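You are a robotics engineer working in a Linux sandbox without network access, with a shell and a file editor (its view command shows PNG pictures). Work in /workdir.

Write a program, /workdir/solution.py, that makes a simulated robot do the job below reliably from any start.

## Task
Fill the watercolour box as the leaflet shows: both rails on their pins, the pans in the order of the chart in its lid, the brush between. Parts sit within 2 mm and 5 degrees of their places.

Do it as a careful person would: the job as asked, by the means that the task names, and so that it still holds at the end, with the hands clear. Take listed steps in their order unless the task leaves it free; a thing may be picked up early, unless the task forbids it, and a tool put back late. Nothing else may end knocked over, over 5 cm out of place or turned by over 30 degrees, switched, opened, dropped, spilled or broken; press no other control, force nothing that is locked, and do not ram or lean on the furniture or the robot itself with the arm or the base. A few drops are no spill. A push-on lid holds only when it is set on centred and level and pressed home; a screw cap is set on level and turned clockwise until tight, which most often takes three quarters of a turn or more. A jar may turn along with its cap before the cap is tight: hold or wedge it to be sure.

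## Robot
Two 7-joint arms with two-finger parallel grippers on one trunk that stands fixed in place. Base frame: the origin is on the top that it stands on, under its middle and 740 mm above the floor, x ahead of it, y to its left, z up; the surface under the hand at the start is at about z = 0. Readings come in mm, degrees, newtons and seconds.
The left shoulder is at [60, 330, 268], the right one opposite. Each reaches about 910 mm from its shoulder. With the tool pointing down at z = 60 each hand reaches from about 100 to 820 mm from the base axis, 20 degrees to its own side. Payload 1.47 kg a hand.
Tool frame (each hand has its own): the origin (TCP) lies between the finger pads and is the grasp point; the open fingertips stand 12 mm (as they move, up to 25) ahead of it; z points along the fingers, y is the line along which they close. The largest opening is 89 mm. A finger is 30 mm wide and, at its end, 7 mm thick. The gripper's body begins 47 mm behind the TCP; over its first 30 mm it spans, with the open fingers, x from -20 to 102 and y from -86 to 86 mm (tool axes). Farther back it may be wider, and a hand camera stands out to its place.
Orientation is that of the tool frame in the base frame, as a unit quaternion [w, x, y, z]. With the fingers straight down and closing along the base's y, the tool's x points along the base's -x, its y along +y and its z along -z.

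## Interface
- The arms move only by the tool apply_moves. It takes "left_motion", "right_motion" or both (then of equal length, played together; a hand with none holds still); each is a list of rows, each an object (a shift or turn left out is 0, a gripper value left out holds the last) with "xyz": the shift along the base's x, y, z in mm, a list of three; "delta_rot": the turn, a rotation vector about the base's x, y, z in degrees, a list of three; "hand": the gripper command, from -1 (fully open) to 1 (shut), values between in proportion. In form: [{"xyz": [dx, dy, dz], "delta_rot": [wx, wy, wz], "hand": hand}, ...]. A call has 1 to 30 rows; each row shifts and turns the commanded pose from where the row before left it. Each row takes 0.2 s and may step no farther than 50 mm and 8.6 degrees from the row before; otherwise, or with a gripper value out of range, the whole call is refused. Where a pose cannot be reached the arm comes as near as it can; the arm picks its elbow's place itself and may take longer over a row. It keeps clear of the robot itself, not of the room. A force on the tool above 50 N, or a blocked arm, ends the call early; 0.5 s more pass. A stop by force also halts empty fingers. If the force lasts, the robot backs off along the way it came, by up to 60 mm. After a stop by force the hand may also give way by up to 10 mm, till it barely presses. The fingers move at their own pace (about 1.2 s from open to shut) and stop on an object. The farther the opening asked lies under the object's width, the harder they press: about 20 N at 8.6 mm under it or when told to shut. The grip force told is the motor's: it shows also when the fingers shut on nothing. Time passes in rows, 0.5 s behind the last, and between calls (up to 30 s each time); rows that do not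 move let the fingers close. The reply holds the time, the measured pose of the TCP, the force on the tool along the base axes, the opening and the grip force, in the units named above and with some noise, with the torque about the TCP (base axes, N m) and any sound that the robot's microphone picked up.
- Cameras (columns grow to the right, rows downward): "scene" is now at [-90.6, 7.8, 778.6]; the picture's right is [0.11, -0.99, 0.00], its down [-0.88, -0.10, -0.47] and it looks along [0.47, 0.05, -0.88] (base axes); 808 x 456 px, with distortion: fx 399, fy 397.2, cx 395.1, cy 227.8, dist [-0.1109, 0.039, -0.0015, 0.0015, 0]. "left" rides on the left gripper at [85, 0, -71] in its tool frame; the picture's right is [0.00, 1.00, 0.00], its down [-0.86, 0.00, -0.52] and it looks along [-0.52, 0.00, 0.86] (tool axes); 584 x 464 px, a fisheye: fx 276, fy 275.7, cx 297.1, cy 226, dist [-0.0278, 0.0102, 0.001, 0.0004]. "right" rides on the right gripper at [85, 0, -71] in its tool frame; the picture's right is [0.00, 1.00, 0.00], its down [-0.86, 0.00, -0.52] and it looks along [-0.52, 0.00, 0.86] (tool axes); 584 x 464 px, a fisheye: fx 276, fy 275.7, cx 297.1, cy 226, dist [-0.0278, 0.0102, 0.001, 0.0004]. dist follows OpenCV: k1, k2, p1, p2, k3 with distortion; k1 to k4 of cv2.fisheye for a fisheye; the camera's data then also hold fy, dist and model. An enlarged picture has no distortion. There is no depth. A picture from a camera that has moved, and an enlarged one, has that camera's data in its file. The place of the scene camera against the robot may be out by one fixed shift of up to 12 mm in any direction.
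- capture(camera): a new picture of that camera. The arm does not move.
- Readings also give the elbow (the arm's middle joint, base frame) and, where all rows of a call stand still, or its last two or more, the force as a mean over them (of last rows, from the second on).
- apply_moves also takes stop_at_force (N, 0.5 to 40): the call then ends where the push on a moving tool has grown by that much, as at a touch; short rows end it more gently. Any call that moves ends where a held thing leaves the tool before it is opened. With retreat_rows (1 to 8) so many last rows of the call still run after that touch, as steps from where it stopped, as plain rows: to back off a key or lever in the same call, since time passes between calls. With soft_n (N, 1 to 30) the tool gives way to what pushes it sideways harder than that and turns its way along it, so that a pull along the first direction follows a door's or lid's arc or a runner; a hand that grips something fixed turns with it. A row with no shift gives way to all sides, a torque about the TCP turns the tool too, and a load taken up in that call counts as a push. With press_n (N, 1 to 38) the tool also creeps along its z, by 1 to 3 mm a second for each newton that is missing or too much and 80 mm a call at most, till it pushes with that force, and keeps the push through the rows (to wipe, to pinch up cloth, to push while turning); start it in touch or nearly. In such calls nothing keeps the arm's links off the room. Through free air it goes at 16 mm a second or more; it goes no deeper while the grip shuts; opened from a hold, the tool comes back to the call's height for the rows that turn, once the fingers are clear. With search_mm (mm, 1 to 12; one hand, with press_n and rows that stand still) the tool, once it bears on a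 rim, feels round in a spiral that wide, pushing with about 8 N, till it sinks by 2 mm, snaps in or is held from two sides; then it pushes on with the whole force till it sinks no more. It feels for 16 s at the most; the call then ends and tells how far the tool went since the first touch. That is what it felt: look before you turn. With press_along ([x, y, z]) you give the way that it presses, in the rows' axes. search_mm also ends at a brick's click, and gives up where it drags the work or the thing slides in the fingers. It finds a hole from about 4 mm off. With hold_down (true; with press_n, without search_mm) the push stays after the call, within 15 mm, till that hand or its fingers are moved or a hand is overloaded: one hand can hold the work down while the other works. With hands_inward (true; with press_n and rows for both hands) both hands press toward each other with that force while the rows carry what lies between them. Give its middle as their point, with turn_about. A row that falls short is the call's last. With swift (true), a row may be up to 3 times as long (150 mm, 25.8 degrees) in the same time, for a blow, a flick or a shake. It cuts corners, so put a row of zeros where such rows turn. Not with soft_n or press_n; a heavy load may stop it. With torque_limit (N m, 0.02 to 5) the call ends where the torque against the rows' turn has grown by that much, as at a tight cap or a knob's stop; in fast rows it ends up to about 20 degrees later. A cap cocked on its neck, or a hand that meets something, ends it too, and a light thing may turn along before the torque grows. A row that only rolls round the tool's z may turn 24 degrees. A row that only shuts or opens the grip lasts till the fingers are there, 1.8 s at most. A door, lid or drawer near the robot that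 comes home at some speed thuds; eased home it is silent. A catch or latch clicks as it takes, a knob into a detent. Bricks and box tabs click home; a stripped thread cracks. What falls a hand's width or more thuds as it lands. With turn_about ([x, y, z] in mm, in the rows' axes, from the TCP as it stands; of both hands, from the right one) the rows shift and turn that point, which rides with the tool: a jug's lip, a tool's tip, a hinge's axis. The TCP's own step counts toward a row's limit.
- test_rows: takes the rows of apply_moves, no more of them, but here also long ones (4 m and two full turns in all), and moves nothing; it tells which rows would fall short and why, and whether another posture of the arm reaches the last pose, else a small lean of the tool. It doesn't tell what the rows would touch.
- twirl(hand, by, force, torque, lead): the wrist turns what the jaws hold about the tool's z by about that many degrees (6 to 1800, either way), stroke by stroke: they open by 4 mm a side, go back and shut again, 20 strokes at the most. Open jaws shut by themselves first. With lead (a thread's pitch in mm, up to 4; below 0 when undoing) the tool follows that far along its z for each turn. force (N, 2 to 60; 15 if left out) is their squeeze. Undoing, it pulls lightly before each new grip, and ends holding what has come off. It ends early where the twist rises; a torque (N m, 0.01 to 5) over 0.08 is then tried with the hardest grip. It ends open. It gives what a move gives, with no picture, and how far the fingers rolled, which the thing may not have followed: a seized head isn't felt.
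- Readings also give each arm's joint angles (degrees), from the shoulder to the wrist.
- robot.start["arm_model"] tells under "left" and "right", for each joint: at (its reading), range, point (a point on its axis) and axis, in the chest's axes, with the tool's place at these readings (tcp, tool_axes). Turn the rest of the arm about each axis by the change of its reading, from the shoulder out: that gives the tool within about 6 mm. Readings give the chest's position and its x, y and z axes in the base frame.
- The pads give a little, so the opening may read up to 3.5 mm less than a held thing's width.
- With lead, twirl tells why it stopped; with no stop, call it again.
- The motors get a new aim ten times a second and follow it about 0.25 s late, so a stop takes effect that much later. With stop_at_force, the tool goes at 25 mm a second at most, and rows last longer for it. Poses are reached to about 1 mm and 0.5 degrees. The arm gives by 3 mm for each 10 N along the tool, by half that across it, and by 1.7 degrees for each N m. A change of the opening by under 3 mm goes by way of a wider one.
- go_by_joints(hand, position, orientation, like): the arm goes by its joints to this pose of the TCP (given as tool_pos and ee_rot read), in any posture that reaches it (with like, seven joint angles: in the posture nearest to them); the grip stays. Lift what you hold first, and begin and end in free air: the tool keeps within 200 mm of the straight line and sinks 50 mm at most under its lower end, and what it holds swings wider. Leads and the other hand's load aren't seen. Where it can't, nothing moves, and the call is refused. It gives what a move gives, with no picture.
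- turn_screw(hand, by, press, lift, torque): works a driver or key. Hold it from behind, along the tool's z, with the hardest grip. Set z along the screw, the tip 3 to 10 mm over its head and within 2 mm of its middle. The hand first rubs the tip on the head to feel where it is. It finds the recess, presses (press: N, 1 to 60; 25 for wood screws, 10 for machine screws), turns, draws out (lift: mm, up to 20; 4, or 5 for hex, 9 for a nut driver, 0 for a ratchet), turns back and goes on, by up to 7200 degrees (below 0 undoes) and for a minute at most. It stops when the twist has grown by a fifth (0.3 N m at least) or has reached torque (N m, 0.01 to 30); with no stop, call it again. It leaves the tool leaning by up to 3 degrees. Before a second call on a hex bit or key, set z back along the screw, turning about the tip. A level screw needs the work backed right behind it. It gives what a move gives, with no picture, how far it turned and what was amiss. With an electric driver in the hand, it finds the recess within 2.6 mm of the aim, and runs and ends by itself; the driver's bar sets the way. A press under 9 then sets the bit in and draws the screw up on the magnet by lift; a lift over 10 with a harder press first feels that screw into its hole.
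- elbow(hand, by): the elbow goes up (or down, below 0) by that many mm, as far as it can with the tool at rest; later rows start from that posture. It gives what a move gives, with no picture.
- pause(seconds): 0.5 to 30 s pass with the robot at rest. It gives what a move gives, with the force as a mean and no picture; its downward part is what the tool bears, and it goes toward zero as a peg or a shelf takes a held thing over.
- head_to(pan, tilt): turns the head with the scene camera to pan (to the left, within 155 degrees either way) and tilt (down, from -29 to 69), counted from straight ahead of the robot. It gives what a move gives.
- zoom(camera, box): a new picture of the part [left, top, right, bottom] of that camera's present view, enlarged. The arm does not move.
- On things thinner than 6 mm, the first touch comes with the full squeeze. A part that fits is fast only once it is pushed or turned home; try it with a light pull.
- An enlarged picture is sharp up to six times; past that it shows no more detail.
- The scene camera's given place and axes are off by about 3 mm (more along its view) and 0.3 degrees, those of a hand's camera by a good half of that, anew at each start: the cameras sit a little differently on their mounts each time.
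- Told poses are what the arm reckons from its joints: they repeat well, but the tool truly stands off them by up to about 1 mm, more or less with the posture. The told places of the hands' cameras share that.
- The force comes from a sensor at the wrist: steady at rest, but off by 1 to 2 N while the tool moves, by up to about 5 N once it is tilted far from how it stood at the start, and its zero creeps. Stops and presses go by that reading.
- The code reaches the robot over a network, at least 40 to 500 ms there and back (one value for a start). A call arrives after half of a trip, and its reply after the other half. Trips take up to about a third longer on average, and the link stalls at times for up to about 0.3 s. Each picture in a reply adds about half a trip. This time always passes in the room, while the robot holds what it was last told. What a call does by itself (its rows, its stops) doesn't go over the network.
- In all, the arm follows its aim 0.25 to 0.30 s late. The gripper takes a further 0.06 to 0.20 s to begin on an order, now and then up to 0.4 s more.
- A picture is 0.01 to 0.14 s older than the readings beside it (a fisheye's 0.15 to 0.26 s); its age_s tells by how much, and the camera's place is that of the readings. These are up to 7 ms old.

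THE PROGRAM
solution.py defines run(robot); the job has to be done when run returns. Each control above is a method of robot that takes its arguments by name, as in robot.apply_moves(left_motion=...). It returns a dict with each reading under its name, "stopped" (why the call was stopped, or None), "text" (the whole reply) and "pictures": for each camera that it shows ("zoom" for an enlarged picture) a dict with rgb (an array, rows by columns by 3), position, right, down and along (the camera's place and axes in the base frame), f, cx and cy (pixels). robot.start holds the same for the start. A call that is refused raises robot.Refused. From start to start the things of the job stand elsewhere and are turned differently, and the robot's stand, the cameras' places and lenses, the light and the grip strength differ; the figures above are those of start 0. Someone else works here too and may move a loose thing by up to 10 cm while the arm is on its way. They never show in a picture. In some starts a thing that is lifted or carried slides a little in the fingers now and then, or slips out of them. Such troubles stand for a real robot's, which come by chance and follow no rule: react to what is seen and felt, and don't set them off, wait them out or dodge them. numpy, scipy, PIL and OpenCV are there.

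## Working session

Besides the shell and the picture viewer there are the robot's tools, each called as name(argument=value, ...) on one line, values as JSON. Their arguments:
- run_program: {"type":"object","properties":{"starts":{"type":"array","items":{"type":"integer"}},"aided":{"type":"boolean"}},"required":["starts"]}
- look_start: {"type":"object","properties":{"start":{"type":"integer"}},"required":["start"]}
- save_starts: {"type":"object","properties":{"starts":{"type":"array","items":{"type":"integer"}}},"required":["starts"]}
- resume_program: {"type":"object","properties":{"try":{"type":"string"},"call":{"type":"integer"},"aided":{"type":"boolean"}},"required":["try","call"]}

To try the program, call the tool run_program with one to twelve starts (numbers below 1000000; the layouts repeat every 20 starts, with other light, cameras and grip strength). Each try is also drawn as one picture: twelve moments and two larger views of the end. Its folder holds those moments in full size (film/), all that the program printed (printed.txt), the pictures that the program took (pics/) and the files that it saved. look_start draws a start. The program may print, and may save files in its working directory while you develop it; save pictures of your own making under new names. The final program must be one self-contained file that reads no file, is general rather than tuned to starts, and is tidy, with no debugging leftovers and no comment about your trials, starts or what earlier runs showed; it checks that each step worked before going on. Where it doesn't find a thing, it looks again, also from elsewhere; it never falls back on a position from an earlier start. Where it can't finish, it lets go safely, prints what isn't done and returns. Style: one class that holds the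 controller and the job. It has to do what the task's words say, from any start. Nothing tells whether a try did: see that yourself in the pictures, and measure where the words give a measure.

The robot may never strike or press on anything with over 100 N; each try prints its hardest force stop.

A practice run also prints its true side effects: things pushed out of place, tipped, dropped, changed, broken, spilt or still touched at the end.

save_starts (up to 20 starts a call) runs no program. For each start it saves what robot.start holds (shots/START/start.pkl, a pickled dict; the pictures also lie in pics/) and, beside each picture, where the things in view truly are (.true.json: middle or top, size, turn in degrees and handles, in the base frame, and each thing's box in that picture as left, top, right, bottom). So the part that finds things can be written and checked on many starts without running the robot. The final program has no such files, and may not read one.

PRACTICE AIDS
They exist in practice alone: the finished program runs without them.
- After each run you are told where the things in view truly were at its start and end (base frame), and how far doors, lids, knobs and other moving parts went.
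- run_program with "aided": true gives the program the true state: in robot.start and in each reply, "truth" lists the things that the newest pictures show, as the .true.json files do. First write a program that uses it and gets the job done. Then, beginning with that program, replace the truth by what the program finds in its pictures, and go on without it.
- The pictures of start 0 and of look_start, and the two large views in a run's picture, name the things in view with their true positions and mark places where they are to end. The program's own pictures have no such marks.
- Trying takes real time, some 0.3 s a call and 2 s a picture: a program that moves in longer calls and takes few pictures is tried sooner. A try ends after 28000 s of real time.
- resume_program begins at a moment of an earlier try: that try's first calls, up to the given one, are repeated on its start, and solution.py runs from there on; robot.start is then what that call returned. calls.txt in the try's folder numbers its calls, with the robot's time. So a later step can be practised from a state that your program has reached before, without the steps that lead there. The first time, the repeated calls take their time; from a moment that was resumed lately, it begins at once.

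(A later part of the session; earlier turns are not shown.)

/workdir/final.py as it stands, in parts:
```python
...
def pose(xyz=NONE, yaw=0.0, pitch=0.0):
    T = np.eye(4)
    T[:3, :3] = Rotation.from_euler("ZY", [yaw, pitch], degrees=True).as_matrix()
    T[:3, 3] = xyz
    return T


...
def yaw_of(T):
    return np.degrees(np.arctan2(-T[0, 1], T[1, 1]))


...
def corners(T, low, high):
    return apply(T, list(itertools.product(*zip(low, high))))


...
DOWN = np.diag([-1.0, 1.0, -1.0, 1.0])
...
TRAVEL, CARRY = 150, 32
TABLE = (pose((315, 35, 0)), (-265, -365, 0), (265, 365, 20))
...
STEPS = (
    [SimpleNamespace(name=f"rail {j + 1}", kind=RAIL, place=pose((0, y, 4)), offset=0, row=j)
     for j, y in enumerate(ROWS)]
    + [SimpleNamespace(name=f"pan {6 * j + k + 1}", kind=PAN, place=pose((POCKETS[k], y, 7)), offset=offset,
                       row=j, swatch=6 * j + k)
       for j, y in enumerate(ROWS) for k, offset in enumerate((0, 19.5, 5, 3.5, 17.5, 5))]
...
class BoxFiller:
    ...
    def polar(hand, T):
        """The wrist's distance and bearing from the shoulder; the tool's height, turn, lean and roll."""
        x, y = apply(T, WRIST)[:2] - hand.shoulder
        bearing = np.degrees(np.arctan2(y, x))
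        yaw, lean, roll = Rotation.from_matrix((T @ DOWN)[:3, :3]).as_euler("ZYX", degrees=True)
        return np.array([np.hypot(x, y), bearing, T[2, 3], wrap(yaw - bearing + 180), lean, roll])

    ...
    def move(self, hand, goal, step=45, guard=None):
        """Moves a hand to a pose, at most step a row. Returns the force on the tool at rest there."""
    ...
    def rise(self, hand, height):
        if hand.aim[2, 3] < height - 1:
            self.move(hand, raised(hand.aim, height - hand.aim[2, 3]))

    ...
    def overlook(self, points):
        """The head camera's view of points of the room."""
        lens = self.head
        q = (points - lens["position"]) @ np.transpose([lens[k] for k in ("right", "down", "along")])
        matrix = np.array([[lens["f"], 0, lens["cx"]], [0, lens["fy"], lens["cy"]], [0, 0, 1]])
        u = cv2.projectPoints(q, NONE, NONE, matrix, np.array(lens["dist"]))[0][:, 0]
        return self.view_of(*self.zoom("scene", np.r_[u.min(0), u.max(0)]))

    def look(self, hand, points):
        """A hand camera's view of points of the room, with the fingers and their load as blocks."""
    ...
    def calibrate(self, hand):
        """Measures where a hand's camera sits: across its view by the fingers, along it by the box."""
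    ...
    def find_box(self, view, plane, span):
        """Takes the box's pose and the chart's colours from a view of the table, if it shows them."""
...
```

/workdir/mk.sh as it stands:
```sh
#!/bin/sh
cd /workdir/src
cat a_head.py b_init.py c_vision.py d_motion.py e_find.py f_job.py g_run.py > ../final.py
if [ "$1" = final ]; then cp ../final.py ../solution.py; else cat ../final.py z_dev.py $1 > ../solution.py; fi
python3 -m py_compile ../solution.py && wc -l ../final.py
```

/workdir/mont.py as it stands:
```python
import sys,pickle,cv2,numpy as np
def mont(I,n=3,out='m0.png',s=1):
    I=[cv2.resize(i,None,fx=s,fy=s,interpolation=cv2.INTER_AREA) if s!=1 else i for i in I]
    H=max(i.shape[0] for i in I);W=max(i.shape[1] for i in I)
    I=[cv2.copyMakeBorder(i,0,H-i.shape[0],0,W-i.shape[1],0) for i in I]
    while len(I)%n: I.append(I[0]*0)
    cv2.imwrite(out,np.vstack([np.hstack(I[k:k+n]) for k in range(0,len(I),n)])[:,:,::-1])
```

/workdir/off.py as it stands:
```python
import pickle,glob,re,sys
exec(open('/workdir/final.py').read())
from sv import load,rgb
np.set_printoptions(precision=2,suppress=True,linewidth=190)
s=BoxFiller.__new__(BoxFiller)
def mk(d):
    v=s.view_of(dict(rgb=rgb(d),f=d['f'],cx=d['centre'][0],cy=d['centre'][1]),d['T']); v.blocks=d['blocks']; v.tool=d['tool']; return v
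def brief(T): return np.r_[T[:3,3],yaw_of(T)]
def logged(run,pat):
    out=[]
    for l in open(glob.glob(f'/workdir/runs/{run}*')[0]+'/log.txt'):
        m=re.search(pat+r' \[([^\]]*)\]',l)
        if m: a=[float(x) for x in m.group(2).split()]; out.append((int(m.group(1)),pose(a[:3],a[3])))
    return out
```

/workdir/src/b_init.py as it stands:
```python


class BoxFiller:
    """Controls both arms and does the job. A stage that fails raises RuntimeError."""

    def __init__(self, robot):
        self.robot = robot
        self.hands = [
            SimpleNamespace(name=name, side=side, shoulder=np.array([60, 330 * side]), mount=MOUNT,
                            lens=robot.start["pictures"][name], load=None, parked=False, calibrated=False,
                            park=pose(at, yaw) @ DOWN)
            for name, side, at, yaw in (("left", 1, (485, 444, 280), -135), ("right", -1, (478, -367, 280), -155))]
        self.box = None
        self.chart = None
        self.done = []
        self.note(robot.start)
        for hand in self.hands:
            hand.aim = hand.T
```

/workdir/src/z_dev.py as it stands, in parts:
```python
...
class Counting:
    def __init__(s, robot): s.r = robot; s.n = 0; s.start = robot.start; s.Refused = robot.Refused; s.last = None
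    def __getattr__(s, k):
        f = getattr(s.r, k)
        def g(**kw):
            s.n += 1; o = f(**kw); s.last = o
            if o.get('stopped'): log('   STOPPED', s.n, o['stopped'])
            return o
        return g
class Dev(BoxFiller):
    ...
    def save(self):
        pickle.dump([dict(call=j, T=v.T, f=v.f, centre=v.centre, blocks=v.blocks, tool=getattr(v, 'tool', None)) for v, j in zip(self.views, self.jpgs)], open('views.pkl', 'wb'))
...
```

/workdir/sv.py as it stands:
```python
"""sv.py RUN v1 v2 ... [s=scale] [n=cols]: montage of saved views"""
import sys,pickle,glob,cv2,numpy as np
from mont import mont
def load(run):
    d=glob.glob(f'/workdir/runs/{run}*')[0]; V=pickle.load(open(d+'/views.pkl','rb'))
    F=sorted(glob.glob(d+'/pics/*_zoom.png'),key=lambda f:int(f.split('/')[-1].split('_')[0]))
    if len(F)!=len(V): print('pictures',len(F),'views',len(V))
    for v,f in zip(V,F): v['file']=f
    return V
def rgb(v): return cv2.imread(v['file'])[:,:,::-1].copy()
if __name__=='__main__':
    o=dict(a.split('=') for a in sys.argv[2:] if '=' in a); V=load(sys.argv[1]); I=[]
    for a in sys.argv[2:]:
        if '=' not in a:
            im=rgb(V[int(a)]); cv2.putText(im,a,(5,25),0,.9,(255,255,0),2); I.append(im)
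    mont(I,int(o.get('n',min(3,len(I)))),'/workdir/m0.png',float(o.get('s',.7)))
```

run_program(starts=[0,2,8])

```text
start 0: the program ran to its end; ended at 562 s after 355 calls; force stops 0; side effects: none; picture: runs/019_start0/film.png
truly, at the start (base frame, mm): watercolour box middle [308.0, 77.0, 10.0], turned -101.0 degrees; pan rail middle [435.0, 263.0, 4.0], turned -90.0 degrees; pan rail middle [437.0, -171.0, 4.0], turned -93.0 degrees; yellow paint pan middle [333.0, 311.0, 7.0], turned -85.0 degrees; orange paint pan middle [358.0, -72.0, 7.0], turned -117.0 degrees; red paint pan middle [306.0, -177.0, 7.0], turned -115.0 degrees; pink paint pan middle [167.0, 141.0, 7.0], turned -117.0 degrees; purple paint pan middle [374.0, 262.0, 7.0], turned -176.0 degrees; blue paint pan middle [147.0, 19.0, 7.0], turned -78.0 degrees; teal paint pan middle [210.0, -150.0, 7.0], turned -114.0 degrees; green paint pan middle [305.0, 253.0, 7.0], turned -62.0 degrees; beige paint pan middle [224.0, 227.0, 7.0], turned -97.0 degrees; brown paint pan middle [285.0, -128.0, 7.0], turned -84.0 degrees; grey paint pan middle [280.0, 304.0, 7.0], turned -64.0 degrees; black paint pan middle [377.0, -179.0, 7.0], turned -53.0 degrees; travel brush middle [497.0, 236.0, 17.0], turned -101.0 degrees
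truly, at the end (base frame, mm): 
dropped (97, 45, 0) 179
dropped (-100, -30, 0) 199
dropped (101, -10, 20) 219
dropped (50, -71, 10) 239
dropped (-30, -76, 0) 259
dropped (88, -40, 15) 279
dropped (-22, 20, 20) 299
dropped (30, -3, 30) 319
a thing is no longer where it was seen
dropped (40, 75, 0) 354

start 2: the program ran to its end; ended at 496 s after 366 calls; force stops 0; side effects: none; picture: runs/019_start2/film.png
truly, at the start (base frame, mm): watercolour box middle [267.0, 33.0, 10.0], turned -87.0 degrees; pan rail middle [431.0, 265.0, 4.0], turned -88.0 degrees; pan rail middle [476.0, -165.0, 4.0], turned -91.0 degrees; yellow paint pan middle [318.0, 285.0, 7.0], turned -77.0 degrees; orange paint pan middle [401.0, -116.0, 7.0], turned -109.0 degrees; red paint pan middle [180.0, -178.0, 7.0], turned -94.0 degrees; pink paint pan middle [233.0, 193.0, 7.0], turned -73.0 degrees; purple paint pan middle [371.0, 303.0, 7.0], turned -160.0 degrees; blue paint pan middle [224.0, -116.0, 7.0], turned -90.0 degrees; teal paint pan middle [121.0, -73.0, 7.0], turned -75.0 degrees; green paint pan middle [288.0, 160.0, 7.0], turned -83.0 degrees; beige paint pan middle [311.0, 240.0, 7.0], turned -104.0 degrees; brown paint pan middle [304.0, -127.0, 7.0], turned -101.0 degrees; grey paint pan middle [147.0, 272.0, 7.0], turned -66.0 degrees; black paint pan middle [280.0, -221.0, 7.0], turned -81.0 degrees; travel brush middle [490.0, 280.0, 17.0], turned -95.0 degrees
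truly, at the end (base frame, mm): watercolour box middle [268.0, 33.0, 10.0], turned -87.0 degrees; pan rail middle [298.0, 35.0, 8.0], turned -87.0 degrees; pan rail middle [238.0, 32.0, 8.0], turned -87.0 degrees; yellow paint pan middle [295.0, 93.0, 14.0], turned -87.0 degrees; orange paint pan middle [296.0, 70.0, 14.0], turned -87.0 degrees; red paint pan middle [270.0, -51.0, 17.0], turned -67.0 degrees; pink paint pan middle [267.0, 16.0, 19.0], turned -93.0 degrees; purple paint pan middle [179.0, 9.0, 10.0], turned 27.0 degrees; blue paint pan middle [234.0, 141.0, 7.0], turned -87.0 degrees; teal paint pan middle [324.0, -4.0, 17.0], turned -177.0 degrees; green paint pan middle [138.0, 51.0, 7.0], turned -138.0 degrees; beige paint pan middle [234.0, 65.0, 18.0], turned -73.0 degrees; brown paint pan middle [294.0, 42.0, 20.0], turned -176.0 degrees; grey paint pan middle [147.0, 272.0, 7.0], turned -66.0 degrees; black paint pan middle [225.0, -51.0, 16.0], turned -86.0 degrees; travel brush middle [490.0, 280.0, 17.0], turned -95.0 degrees
dropped (97, 45, 0) 172
dropped (-100, -30, 0) 192
dropped (101, -10, 20) 212
dropped (50, -71, 10) 232
dropped (-30, -76, 0) 252
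dropped (88, -40, 15) 272
dropped (-22, 20, 20) 292
dropped (30, -3, 30) 312
dropped (-20, -35, 25) 332
no hand reaches pan 3

start 8: the program ran to its end; ended at 515 s after 347 calls; force stops 0; side effects: none; picture: runs/019_start8/film.png
truly, at the start (base frame, mm): watercolour box middle [303.0, 69.0, 10.0], turned -93.0 degrees; pan rail middle [418.0, 261.0, 4.0], turned -92.0 degrees; pan rail middle [416.0, -161.0, 4.0], turned -89.0 degrees; yellow paint pan middle [289.0, 261.0, 7.0], turned -108.0 degrees; orange paint pan middle [355.0, -92.0, 7.0], turned -40.0 degrees; red paint pan middle [279.0, -206.0, 7.0], turned -70.0 degrees; pink paint pan middle [120.0, 100.0, 7.0], turned -94.0 degrees; purple paint pan middle [353.0, 288.0, 7.0], turned -110.0 degrees; blue paint pan middle [291.0, -56.0, 7.0], turned -83.0 degrees; teal paint pan middle [174.0, -103.0, 7.0], turned 152.0 degrees; green paint pan middle [354.0, 229.0, 7.0], turned -62.0 degrees; beige paint pan middle [250.0, 219.0, 7.0], turned -100.0 degrees; brown paint pan middle [268.0, -120.0, 7.0], turned -102.0 degrees; grey paint pan middle [176.0, 175.0, 7.0], turned 172.0 degrees; black paint pan middle [344.0, -147.0, 7.0], turned -97.0 degrees; travel brush middle [504.0, 296.0, 17.0], turned -91.0 degrees
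truly, at the end (base frame, mm): watercolour box middle [303.0, 69.0, 10.0], turned -92.0 degrees; pan rail middle [273.0, 70.0, 8.0], turned -92.0 degrees; pan rail middle [333.0, 68.0, 8.0], turned -92.0 degrees; yellow paint pan middle [335.0, 126.0, 14.0], turned -92.0 degrees; orange paint pan middle [334.0, 103.0, 14.0], turned 88.0 degrees; red paint pan middle [275.0, -48.0, 10.0], turned -136.0 degrees; pink paint pan middle [296.0, 36.0, 27.0], turned -112.0 degrees; purple paint pan middle [193.0, 21.0, 7.0], turned 179.0 degrees; blue paint pan middle [331.0, -61.0, 7.0], turned 16.0 degrees; teal paint pan middle [281.0, 197.0, 7.0], turned -79.0 degrees; green paint pan middle [322.0, 78.0, 21.0], turned 178.0 degrees; beige paint pan middle [295.0, 246.0, 7.0], turned -97.0 degrees; brown paint pan middle [190.0, 100.0, 7.0], turned -95.0 degrees; grey paint pan middle [263.0, 90.0, 19.0], turned 96.0 degrees; black paint pan middle [253.0, -14.0, 18.0], turned -112.0 degrees; travel brush middle [504.0, 296.0, 17.0], turned -91.0 degrees
dropped (97, 45, 0) 173
dropped (-100, -30, 0) 194
dropped (101, -10, 20) 214
dropped (50, -71, 10) 234
dropped (-30, -76, 0) 254
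dropped (88, -40, 15) 274
dropped (-22, 20, 20) 294
dropped (30, -3, 30) 314
dropped (-20, -35, 25) 336
a thing is no longer where it was seen
```

```bash
cd /workdir; python3 - <<'E'
from sv import *
from mont import mont
I=[rgb(load(f'019_start{k}')[-1]) for k in (0,2,8)]
mont(I,2,'m0.png',1.0)
E
```

```text
(no output)
```

View /workdir/m0.png

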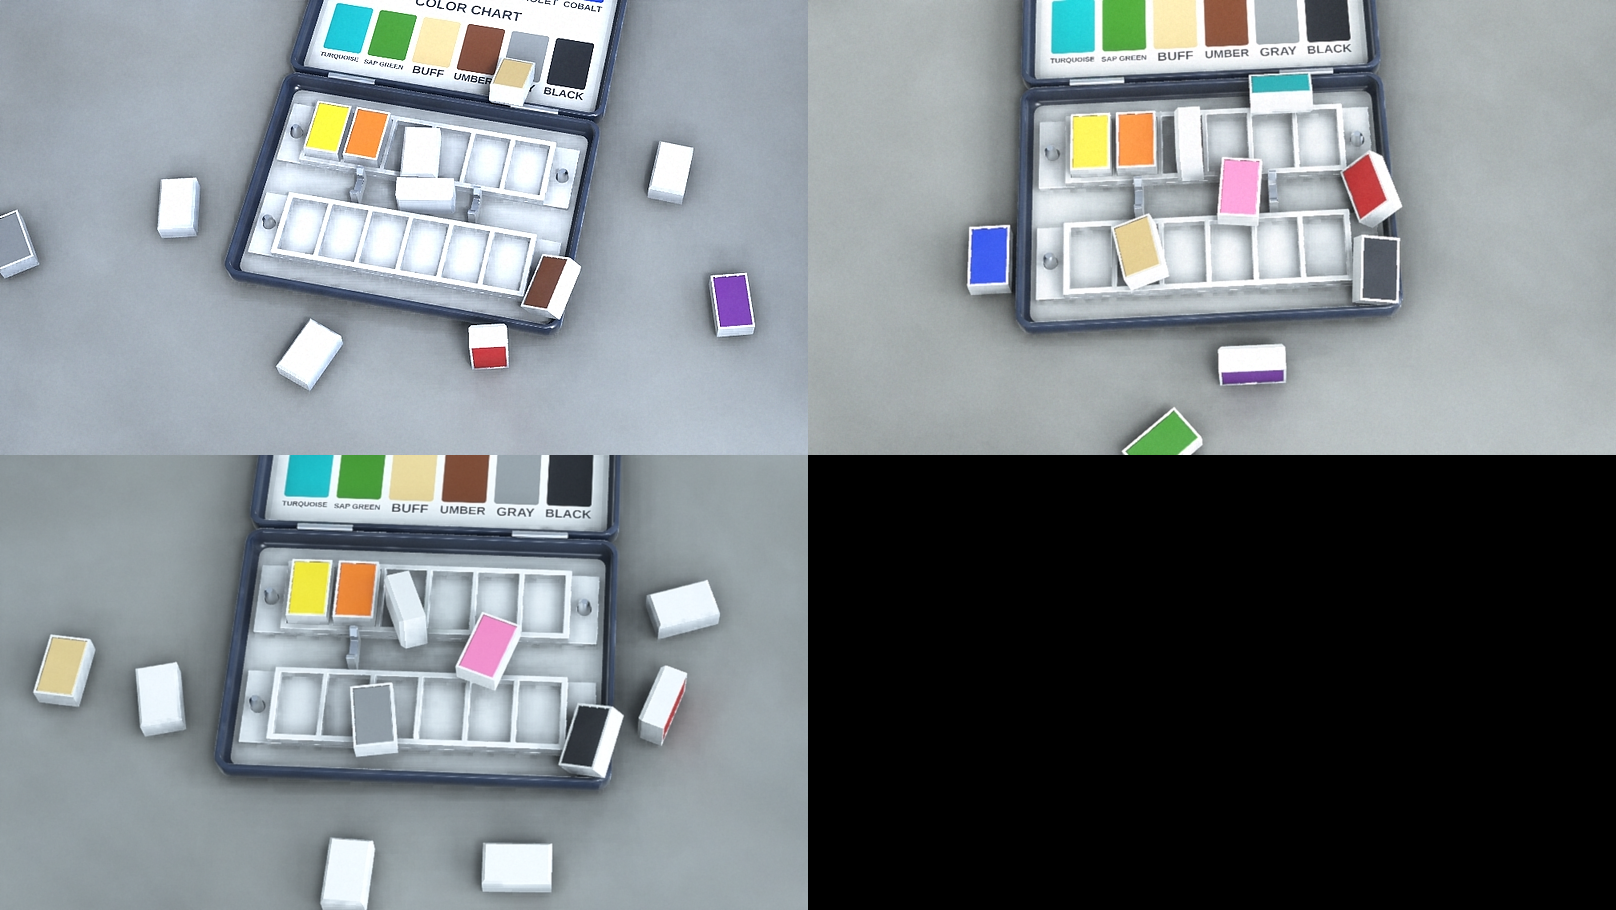

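```bash
cd /workdir; cp -r src src_v1; tail -n 3 runs/019_start0/calls.txt runs/019_start2/calls.txt runs/019_start8/calls.txt; cat > src/x_views.py <<'E'

def run(robot):
    d = Dev(Counting(robot)); d.views = []; d.jpgs = []; d.t0 = time.time()
    try:
        d.head = d.robot.capture(camera="scene")["pictures"]["scene"]
        for h in d.hands: h.parked = True
        view = d.overlook(corners(*TABLE)); print(d.find_box(view, TABLE[0], TABLE[2][:2]))
        hb = d.box; d.done = STEPS[:4]
        h = d.hands[0]; d.calibrate(h); d.rise(h, TRAVEL)
        print('head', brief(hb), 'hand', brief(d.box))
        x0 = d.box[0, 3]
        if abs(x0 - 268) < 5:
            S = [(270,-51),(267,16),(179,9),(234,141),(324,-4),(234,65),(294,42),(225,-51)]
        elif abs(yaw_of(d.box) + 92) < 3:
            S = [(275,-48),(296,36),(193,21),(331,-61),(281,197),(322,78),(190,100),(263,90),(253,-14)]
        else:
            S = SPOTS0
        rng = np.random.default_rng(1); out = []
        for s in S:
            s = np.r_[s + rng.uniform(-5, 5, 2), 0]
            best = None
            for yaw in range(0, 360, 30):
                route = [pose(s, yaw) @ pose((x, y, 90)) @ DOWN for x, y in ((70, 0), (-5, 70), (-5, -70))]
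                r, _, _, t, _, _ = np.transpose([d.polar(h, T) for T in route])
                c = np.abs(r - 440).max() / 15 + max(0, np.abs(t).max() - 130) / 2
                if best is None or c < best[0]: best = c, route
            n = []
            for T in best[1]:
                d.move(h, T); n.append(d.look(h, corners(pose(s), (-32, -32, 5), (32, 32, 25))).n)
            out.append((s, n))
        pickle.dump(dict(box=d.box, hb=hb, spots=out), open('spots.pkl', 'wb'))
    except Exception: print(traceback.format_exc()[-900:])
    finally: d.save()
E
python3 - <<'E'
from off import *
V=load('019_start0'); v=mk(V[-1])
for u in [(178,203),(310,352),(488,345),(668,170),(552,283),(421,148),(425,190),(512,78)]:
    r=v.T[:3,:3]@np.r_[(np.array(u)-v.centre)/v.f,1]; p=v.T[:3,3]+r*(16-v.T[2,3])/r[2]; print(p)
E
grep -E "box v|match v.* box" runs/019_start0/log.txt | tail -3
```

```text
==> runs/019_start0/calls.txt <==
353 560.5 s apply_moves
354 561.8 s go_by_joints
355 561.9 s zoom

==> runs/019_start2/calls.txt <==
364 495.6 s test_rows
365 495.7 s test_rows
366 495.8 s zoom

==> runs/019_start8/calls.txt <==
345 513.9 s apply_moves
346 514.7 s go_by_joints
347 514.8 s zoom
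[303.91 215.5   16.  ]
[213.41 133.57  16.  ]
[217.52  37.57  16.  ]
[325.39 -63.47  16.  ]
[254.27   3.02  16.  ]
[339.82  79.04  16.  ]
[312.33  75.59  16.  ]
[387.54  27.05  16.  ]
   box v22 True [ 308.51   80.62    0.   -100.65]
     match v25 box [ 307.24   77.76   -0.01 -101.11] d [ 3.04 -0.72 -0.01  0.09  0.13 -0.45] share 1.00 n 107
   box v28 True [ 308.49   80.59    0.   -100.66]
```

```bash
cd /workdir; sed -i 's/S = SPOTS0/S = [(303,212),(212,131),(216,35),(324,-66),(253,0),(339,76),(311,73),(386,24)]/' src/x_views.py; ./mk.sh x_views.py
```

```text
786 ../final.py
```

resume_program(try="019_start0", call=355)

```text
start 0: the program crashed; ended at 562 s after 0 calls; force stops 0; side effects: none; picture: runs/020_start0/film.png
truly, at the start (base frame, mm): watercolour box middle [308.0, 77.0, 10.0], turned -101.0 degrees; pan rail middle [435.0, 263.0, 4.0], turned -90.0 degrees; pan rail middle [437.0, -171.0, 4.0], turned -93.0 degrees; yellow paint pan middle [333.0, 311.0, 7.0], turned -85.0 degrees; orange paint pan middle [358.0, -72.0, 7.0], turned -117.0 degrees; red paint pan middle [306.0, -177.0, 7.0], turned -115.0 degrees; pink paint pan middle [167.0, 141.0, 7.0], turned -117.0 degrees; purple paint pan middle [374.0, 262.0, 7.0], turned -176.0 degrees; blue paint pan middle [147.0, 19.0, 7.0], turned -78.0 degrees; teal paint pan middle [210.0, -150.0, 7.0], turned -114.0 degrees; green paint pan middle [305.0, 253.0, 7.0], turned -62.0 degrees; beige paint pan middle [224.0, 227.0, 7.0], turned -97.0 degrees; brown paint pan middle [285.0, -128.0, 7.0], turned -84.0 degrees; grey paint pan middle [280.0, 304.0, 7.0], turned -64.0 degrees; black paint pan middle [377.0, -179.0, 7.0], turned -53.0 degrees; travel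 brush middle [497.0, 236.0, 17.0], turned -101.0 degrees
truly, at the end (base frame, mm): 
Traceback (most recent call last):
  File "solution.py", line 870, in run
    d = Dev(Counting(robot)); d.views = []; d.jpgs = []; d.t0 = time.time()
  File "solution.py", line 157, in __init__
    lens=robot.start["pictures"][name], load=None, parked=False, calibrated=False,
         ~~~~~~~~~~~~~~~~~~~~~~~^^^^^^
KeyError: 'left'
```

resume_program(try="019_start2", call=366)

```text
start 2: the program crashed; ended at 496 s after 0 calls; force stops 0; side effects: none; picture: runs/021_start2/film.png
truly, at the start (base frame, mm): watercolour box middle [267.0, 33.0, 10.0], turned -87.0 degrees; pan rail middle [431.0, 265.0, 4.0], turned -88.0 degrees; pan rail middle [476.0, -165.0, 4.0], turned -91.0 degrees; yellow paint pan middle [318.0, 285.0, 7.0], turned -77.0 degrees; orange paint pan middle [401.0, -116.0, 7.0], turned -109.0 degrees; red paint pan middle [180.0, -178.0, 7.0], turned -94.0 degrees; pink paint pan middle [233.0, 193.0, 7.0], turned -73.0 degrees; purple paint pan middle [371.0, 303.0, 7.0], turned -160.0 degrees; blue paint pan middle [224.0, -116.0, 7.0], turned -90.0 degrees; teal paint pan middle [121.0, -73.0, 7.0], turned -75.0 degrees; green paint pan middle [288.0, 160.0, 7.0], turned -83.0 degrees; beige paint pan middle [311.0, 240.0, 7.0], turned -104.0 degrees; brown paint pan middle [304.0, -127.0, 7.0], turned -101.0 degrees; grey paint pan middle [147.0, 272.0, 7.0], turned -66.0 degrees; black paint pan middle [280.0, -221.0, 7.0], turned -81.0 degrees; travel brush middle [490.0, 280.0, 17.0], turned -95.0 degrees
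truly, at the end (base frame, mm): watercolour box middle [268.0, 33.0, 10.0], turned -87.0 degrees; pan rail middle [298.0, 35.0, 8.0], turned -87.0 degrees; pan rail middle [238.0, 32.0, 8.0], turned -87.0 degrees; yellow paint pan middle [295.0, 93.0, 14.0], turned -87.0 degrees; orange paint pan middle [296.0, 70.0, 14.0], turned -87.0 degrees; red paint pan middle [270.0, -51.0, 17.0], turned -67.0 degrees; pink paint pan middle [267.0, 16.0, 19.0], turned -93.0 degrees; purple paint pan middle [179.0, 9.0, 10.0], turned 27.0 degrees; blue paint pan middle [234.0, 141.0, 7.0], turned -87.0 degrees; teal paint pan middle [324.0, -4.0, 17.0], turned -177.0 degrees; green paint pan middle [138.0, 51.0, 7.0], turned -138.0 degrees; beige paint pan middle [234.0, 65.0, 18.0], turned -73.0 degrees; brown paint pan middle [294.0, 42.0, 20.0], turned -176.0 degrees; grey paint pan middle [147.0, 272.0, 7.0], turned -66.0 degrees; black paint pan middle [225.0, -51.0, 16.0], turned -86.0 degrees; travel brush middle [490.0, 280.0, 17.0], turned -95.0 degrees
Traceback (most recent call last):
  File "solution.py", line 870, in run
    d = Dev(Counting(robot)); d.views = []; d.jpgs = []; d.t0 = time.time()
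  File "solution.py", line 157, in __init__
    lens=robot.start["pictures"][name], load=None, parked=False, calibrated=False,
         ~~~~~~~~~~~~~~~~~~~~~~~^^^^^^
KeyError: 'left'
```

resume_program(try="019_start8", call=347)

```text
start 8: the program crashed; ended at 515 s after 0 calls; force stops 0; side effects: none; picture: runs/022_start8/film.png
truly, at the start (base frame, mm): watercolour box middle [303.0, 69.0, 10.0], turned -93.0 degrees; pan rail middle [418.0, 261.0, 4.0], turned -92.0 degrees; pan rail middle [416.0, -161.0, 4.0], turned -89.0 degrees; yellow paint pan middle [289.0, 261.0, 7.0], turned -108.0 degrees; orange paint pan middle [355.0, -92.0, 7.0], turned -40.0 degrees; red paint pan middle [279.0, -206.0, 7.0], turned -70.0 degrees; pink paint pan middle [120.0, 100.0, 7.0], turned -94.0 degrees; purple paint pan middle [353.0, 288.0, 7.0], turned -110.0 degrees; blue paint pan middle [291.0, -56.0, 7.0], turned -83.0 degrees; teal paint pan middle [174.0, -103.0, 7.0], turned 152.0 degrees; green paint pan middle [354.0, 229.0, 7.0], turned -62.0 degrees; beige paint pan middle [250.0, 219.0, 7.0], turned -100.0 degrees; brown paint pan middle [268.0, -120.0, 7.0], turned -102.0 degrees; grey paint pan middle [176.0, 175.0, 7.0], turned 172.0 degrees; black paint pan middle [344.0, -147.0, 7.0], turned -97.0 degrees; travel brush middle [504.0, 296.0, 17.0], turned -91.0 degrees
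truly, at the end (base frame, mm): watercolour box middle [303.0, 69.0, 10.0], turned -92.0 degrees; pan rail middle [273.0, 70.0, 8.0], turned -92.0 degrees; pan rail middle [333.0, 68.0, 8.0], turned -92.0 degrees; yellow paint pan middle [335.0, 126.0, 14.0], turned -92.0 degrees; orange paint pan middle [334.0, 103.0, 14.0], turned 88.0 degrees; red paint pan middle [275.0, -48.0, 10.0], turned -136.0 degrees; pink paint pan middle [296.0, 36.0, 27.0], turned -112.0 degrees; purple paint pan middle [193.0, 21.0, 7.0], turned 179.0 degrees; blue paint pan middle [331.0, -61.0, 7.0], turned 16.0 degrees; teal paint pan middle [281.0, 197.0, 7.0], turned -79.0 degrees; green paint pan middle [322.0, 78.0, 21.0], turned 178.0 degrees; beige paint pan middle [295.0, 246.0, 7.0], turned -97.0 degrees; brown paint pan middle [190.0, 100.0, 7.0], turned -95.0 degrees; grey paint pan middle [263.0, 90.0, 19.0], turned 96.0 degrees; black paint pan middle [253.0, -14.0, 18.0], turned -112.0 degrees; travel brush middle [504.0, 296.0, 17.0], turned -91.0 degrees
Traceback (most recent call last):
  File "solution.py", line 870, in run
    d = Dev(Counting(robot)); d.views = []; d.jpgs = []; d.t0 = time.time()
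  File "solution.py", line 157, in __init__
    lens=robot.start["pictures"][name], load=None, parked=False, calibrated=False,
         ~~~~~~~~~~~~~~~~~~~~~~~^^^^^^
KeyError: 'left'
```

```bash
cd /workdir; python3 - <<'E'
p='src/z_dev.py'; t=open(p).read()
t=t.replace("""    def __init__(s, robot): s.r = robot; s.n = 0; s.start = robot.start; s.Refused = robot.Refused; s.last = None
""","""    def __init__(s, robot):
        s.r = robot; s.n = 0; s.start = robot.start; s.Refused = robot.Refused; s.last = None
        s.resumed = not all(k in s.start.get('pictures', {}) for k in ('left', 'right', 'scene')) or s.start.get('time_s', 9) > 1
        if s.resumed:
            s.start = dict(robot.pause(seconds=0.5))
            s.start['pictures'] = {k: robot.capture(camera=k)['pictures'][k] for k in ('left', 'right', 'scene')}
""")
open(p,'w').write(t)
E
./mk.sh x_views.py
```

```text
786 ../final.py
```

resume_program(try="019_start0", call=355)

```text
start 0: the program ran to its end; ended at 633 s after 60 calls; force stops 0; side effects: none; picture: runs/023_start0/film.png
truly, at the start (base frame, mm): watercolour box middle [308.0, 77.0, 10.0], turned -101.0 degrees; pan rail middle [435.0, 263.0, 4.0], turned -90.0 degrees; pan rail middle [437.0, -171.0, 4.0], turned -93.0 degrees; yellow paint pan middle [333.0, 311.0, 7.0], turned -85.0 degrees; orange paint pan middle [358.0, -72.0, 7.0], turned -117.0 degrees; red paint pan middle [306.0, -177.0, 7.0], turned -115.0 degrees; pink paint pan middle [167.0, 141.0, 7.0], turned -117.0 degrees; purple paint pan middle [374.0, 262.0, 7.0], turned -176.0 degrees; blue paint pan middle [147.0, 19.0, 7.0], turned -78.0 degrees; teal paint pan middle [210.0, -150.0, 7.0], turned -114.0 degrees; green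 paint pan middle [305.0, 253.0, 7.0], turned -62.0 degrees; beige paint pan middle [224.0, 227.0, 7.0], turned -97.0 degrees; brown paint pan middle [285.0, -128.0, 7.0], turned -84.0 degrees; grey paint pan middle [280.0, 304.0, 7.0], turned -64.0 degrees; black paint pan middle [377.0, -179.0, 7.0], turned -53.0 degrees; travel brush middle [497.0, 236.0, 17.0], turned -101.0 degrees
truly, at the end (base frame, mm): 
True
head [ 308.5    80.63    0.   -100.66] hand [ 307.21   77.26   -0.   -101.05]
```

resume_program(try="019_start2", call=366)

```text
start 2: the program ran to its end; ended at 567 s after 60 calls; force stops 0; side effects: none; picture: runs/024_start2/film.png
truly, at the start (base frame, mm): watercolour box middle [267.0, 33.0, 10.0], turned -87.0 degrees; pan rail middle [431.0, 265.0, 4.0], turned -88.0 degrees; pan rail middle [476.0, -165.0, 4.0], turned -91.0 degrees; yellow paint pan middle [318.0, 285.0, 7.0], turned -77.0 degrees; orange paint pan middle [401.0, -116.0, 7.0], turned -109.0 degrees; red paint pan middle [180.0, -178.0, 7.0], turned -94.0 degrees; pink paint pan middle [233.0, 193.0, 7.0], turned -73.0 degrees; purple paint pan middle [371.0, 303.0, 7.0], turned -160.0 degrees; blue paint pan middle [224.0, -116.0, 7.0], turned -90.0 degrees; teal paint pan middle [121.0, -73.0, 7.0], turned -75.0 degrees; green paint pan middle [288.0, 160.0, 7.0], turned -83.0 degrees; beige paint pan middle [311.0, 240.0, 7.0], turned -104.0 degrees; brown paint pan middle [304.0, -127.0, 7.0], turned -101.0 degrees; grey paint pan middle [147.0, 272.0, 7.0], turned -66.0 degrees; black paint pan middle [280.0, -221.0, 7.0], turned -81.0 degrees; travel brush middle [490.0, 280.0, 17.0], turned -95.0 degrees
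truly, at the end (base frame, mm): watercolour box middle [268.0, 33.0, 10.0], turned -87.0 degrees; pan rail middle [298.0, 35.0, 8.0], turned -87.0 degrees; pan rail middle [238.0, 32.0, 8.0], turned -87.0 degrees; yellow paint pan middle [295.0, 93.0, 14.0], turned -87.0 degrees; orange paint pan middle [296.0, 70.0, 14.0], turned -87.0 degrees; red paint pan middle [270.0, -51.0, 17.0], turned -67.0 degrees; pink paint pan middle [267.0, 16.0, 19.0], turned -93.0 degrees; purple paint pan middle [179.0, 9.0, 10.0], turned 27.0 degrees; blue paint pan middle [234.0, 141.0, 7.0], turned -87.0 degrees; teal paint pan middle [324.0, -4.0, 17.0], turned -177.0 degrees; green paint pan middle [138.0, 51.0, 7.0], turned -138.0 degrees; beige paint pan middle [234.0, 65.0, 18.0], turned -73.0 degrees; brown paint pan middle [294.0, 42.0, 20.0], turned -176.0 degrees; grey paint pan middle [147.0, 272.0, 7.0], turned -66.0 degrees; black paint pan middle [225.0, -51.0, 16.0], turned -86.0 degrees; travel brush middle [490.0, 280.0, 17.0], turned -95.0 degrees
True
head [271.01  44.75   0.   -86.76] hand [267.73  33.48  -0.   -86.88]
```

resume_program(try="019_start8", call=347)

```text
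start 8: the program ran to its end; ended at 593 s after 66 calls; force stops 0; side effects: none; picture: runs/025_start8/film.png
truly, at the start (base frame, mm): watercolour box middle [303.0, 69.0, 10.0], turned -93.0 degrees; pan rail middle [418.0, 261.0, 4.0], turned -92.0 degrees; pan rail middle [416.0, -161.0, 4.0], turned -89.0 degrees; yellow paint pan middle [289.0, 261.0, 7.0], turned -108.0 degrees; orange paint pan middle [355.0, -92.0, 7.0], turned -40.0 degrees; red paint pan middle [279.0, -206.0, 7.0], turned -70.0 degrees; pink paint pan middle [120.0, 100.0, 7.0], turned -94.0 degrees; purple paint pan middle [353.0, 288.0, 7.0], turned -110.0 degrees; blue paint pan middle [291.0, -56.0, 7.0], turned -83.0 degrees; teal paint pan middle [174.0, -103.0, 7.0], turned 152.0 degrees; green paint pan middle [354.0, 229.0, 7.0], turned -62.0 degrees; beige paint pan middle [250.0, 219.0, 7.0], turned -100.0 degrees; brown paint pan middle [268.0, -120.0, 7.0], turned -102.0 degrees; grey paint pan middle [176.0, 175.0, 7.0], turned 172.0 degrees; black paint pan middle [344.0, -147.0, 7.0], turned -97.0 degrees; travel brush middle [504.0, 296.0, 17.0], turned -91.0 degrees
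truly, at the end (base frame, mm): watercolour box middle [303.0, 69.0, 10.0], turned -92.0 degrees; pan rail middle [273.0, 70.0, 8.0], turned -92.0 degrees; pan rail middle [333.0, 68.0, 8.0], turned -92.0 degrees; yellow paint pan middle [335.0, 126.0, 14.0], turned -92.0 degrees; orange paint pan middle [334.0, 103.0, 14.0], turned 88.0 degrees; red paint pan middle [275.0, -48.0, 10.0], turned -136.0 degrees; pink paint pan middle [296.0, 36.0, 27.0], turned -112.0 degrees; purple paint pan middle [193.0, 21.0, 7.0], turned 179.0 degrees; blue paint pan middle [331.0, -61.0, 7.0], turned 16.0 degrees; teal paint pan middle [281.0, 197.0, 7.0], turned -79.0 degrees; green paint pan middle [322.0, 78.0, 21.0], turned 178.0 degrees; beige paint pan middle [295.0, 246.0, 7.0], turned -97.0 degrees; brown paint pan middle [190.0, 100.0, 7.0], turned -95.0 degrees; grey paint pan middle [263.0, 90.0, 19.0], turned 96.0 degrees; black paint pan middle [253.0, -14.0, 18.0], turned -112.0 degrees; travel brush middle [504.0, 296.0, 17.0], turned -91.0 degrees
True
head [298.25  66.21   0.   -92.45] hand [303.33  68.35  -0.   -92.42]
```

```bash
cd /workdir; ls runs/023_start0/pics | head -5; ls runs/023_start0/pics | wc -l;  python3 sv.py 023_start0 3 4 5 15 16 17 18 19 20 21 22 23 n=6 s=0.5
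```

```text
401_zoom.json
401_zoom.png
403_left.json
403_left.png
404_right.json
64
pictures 28 views 27
```

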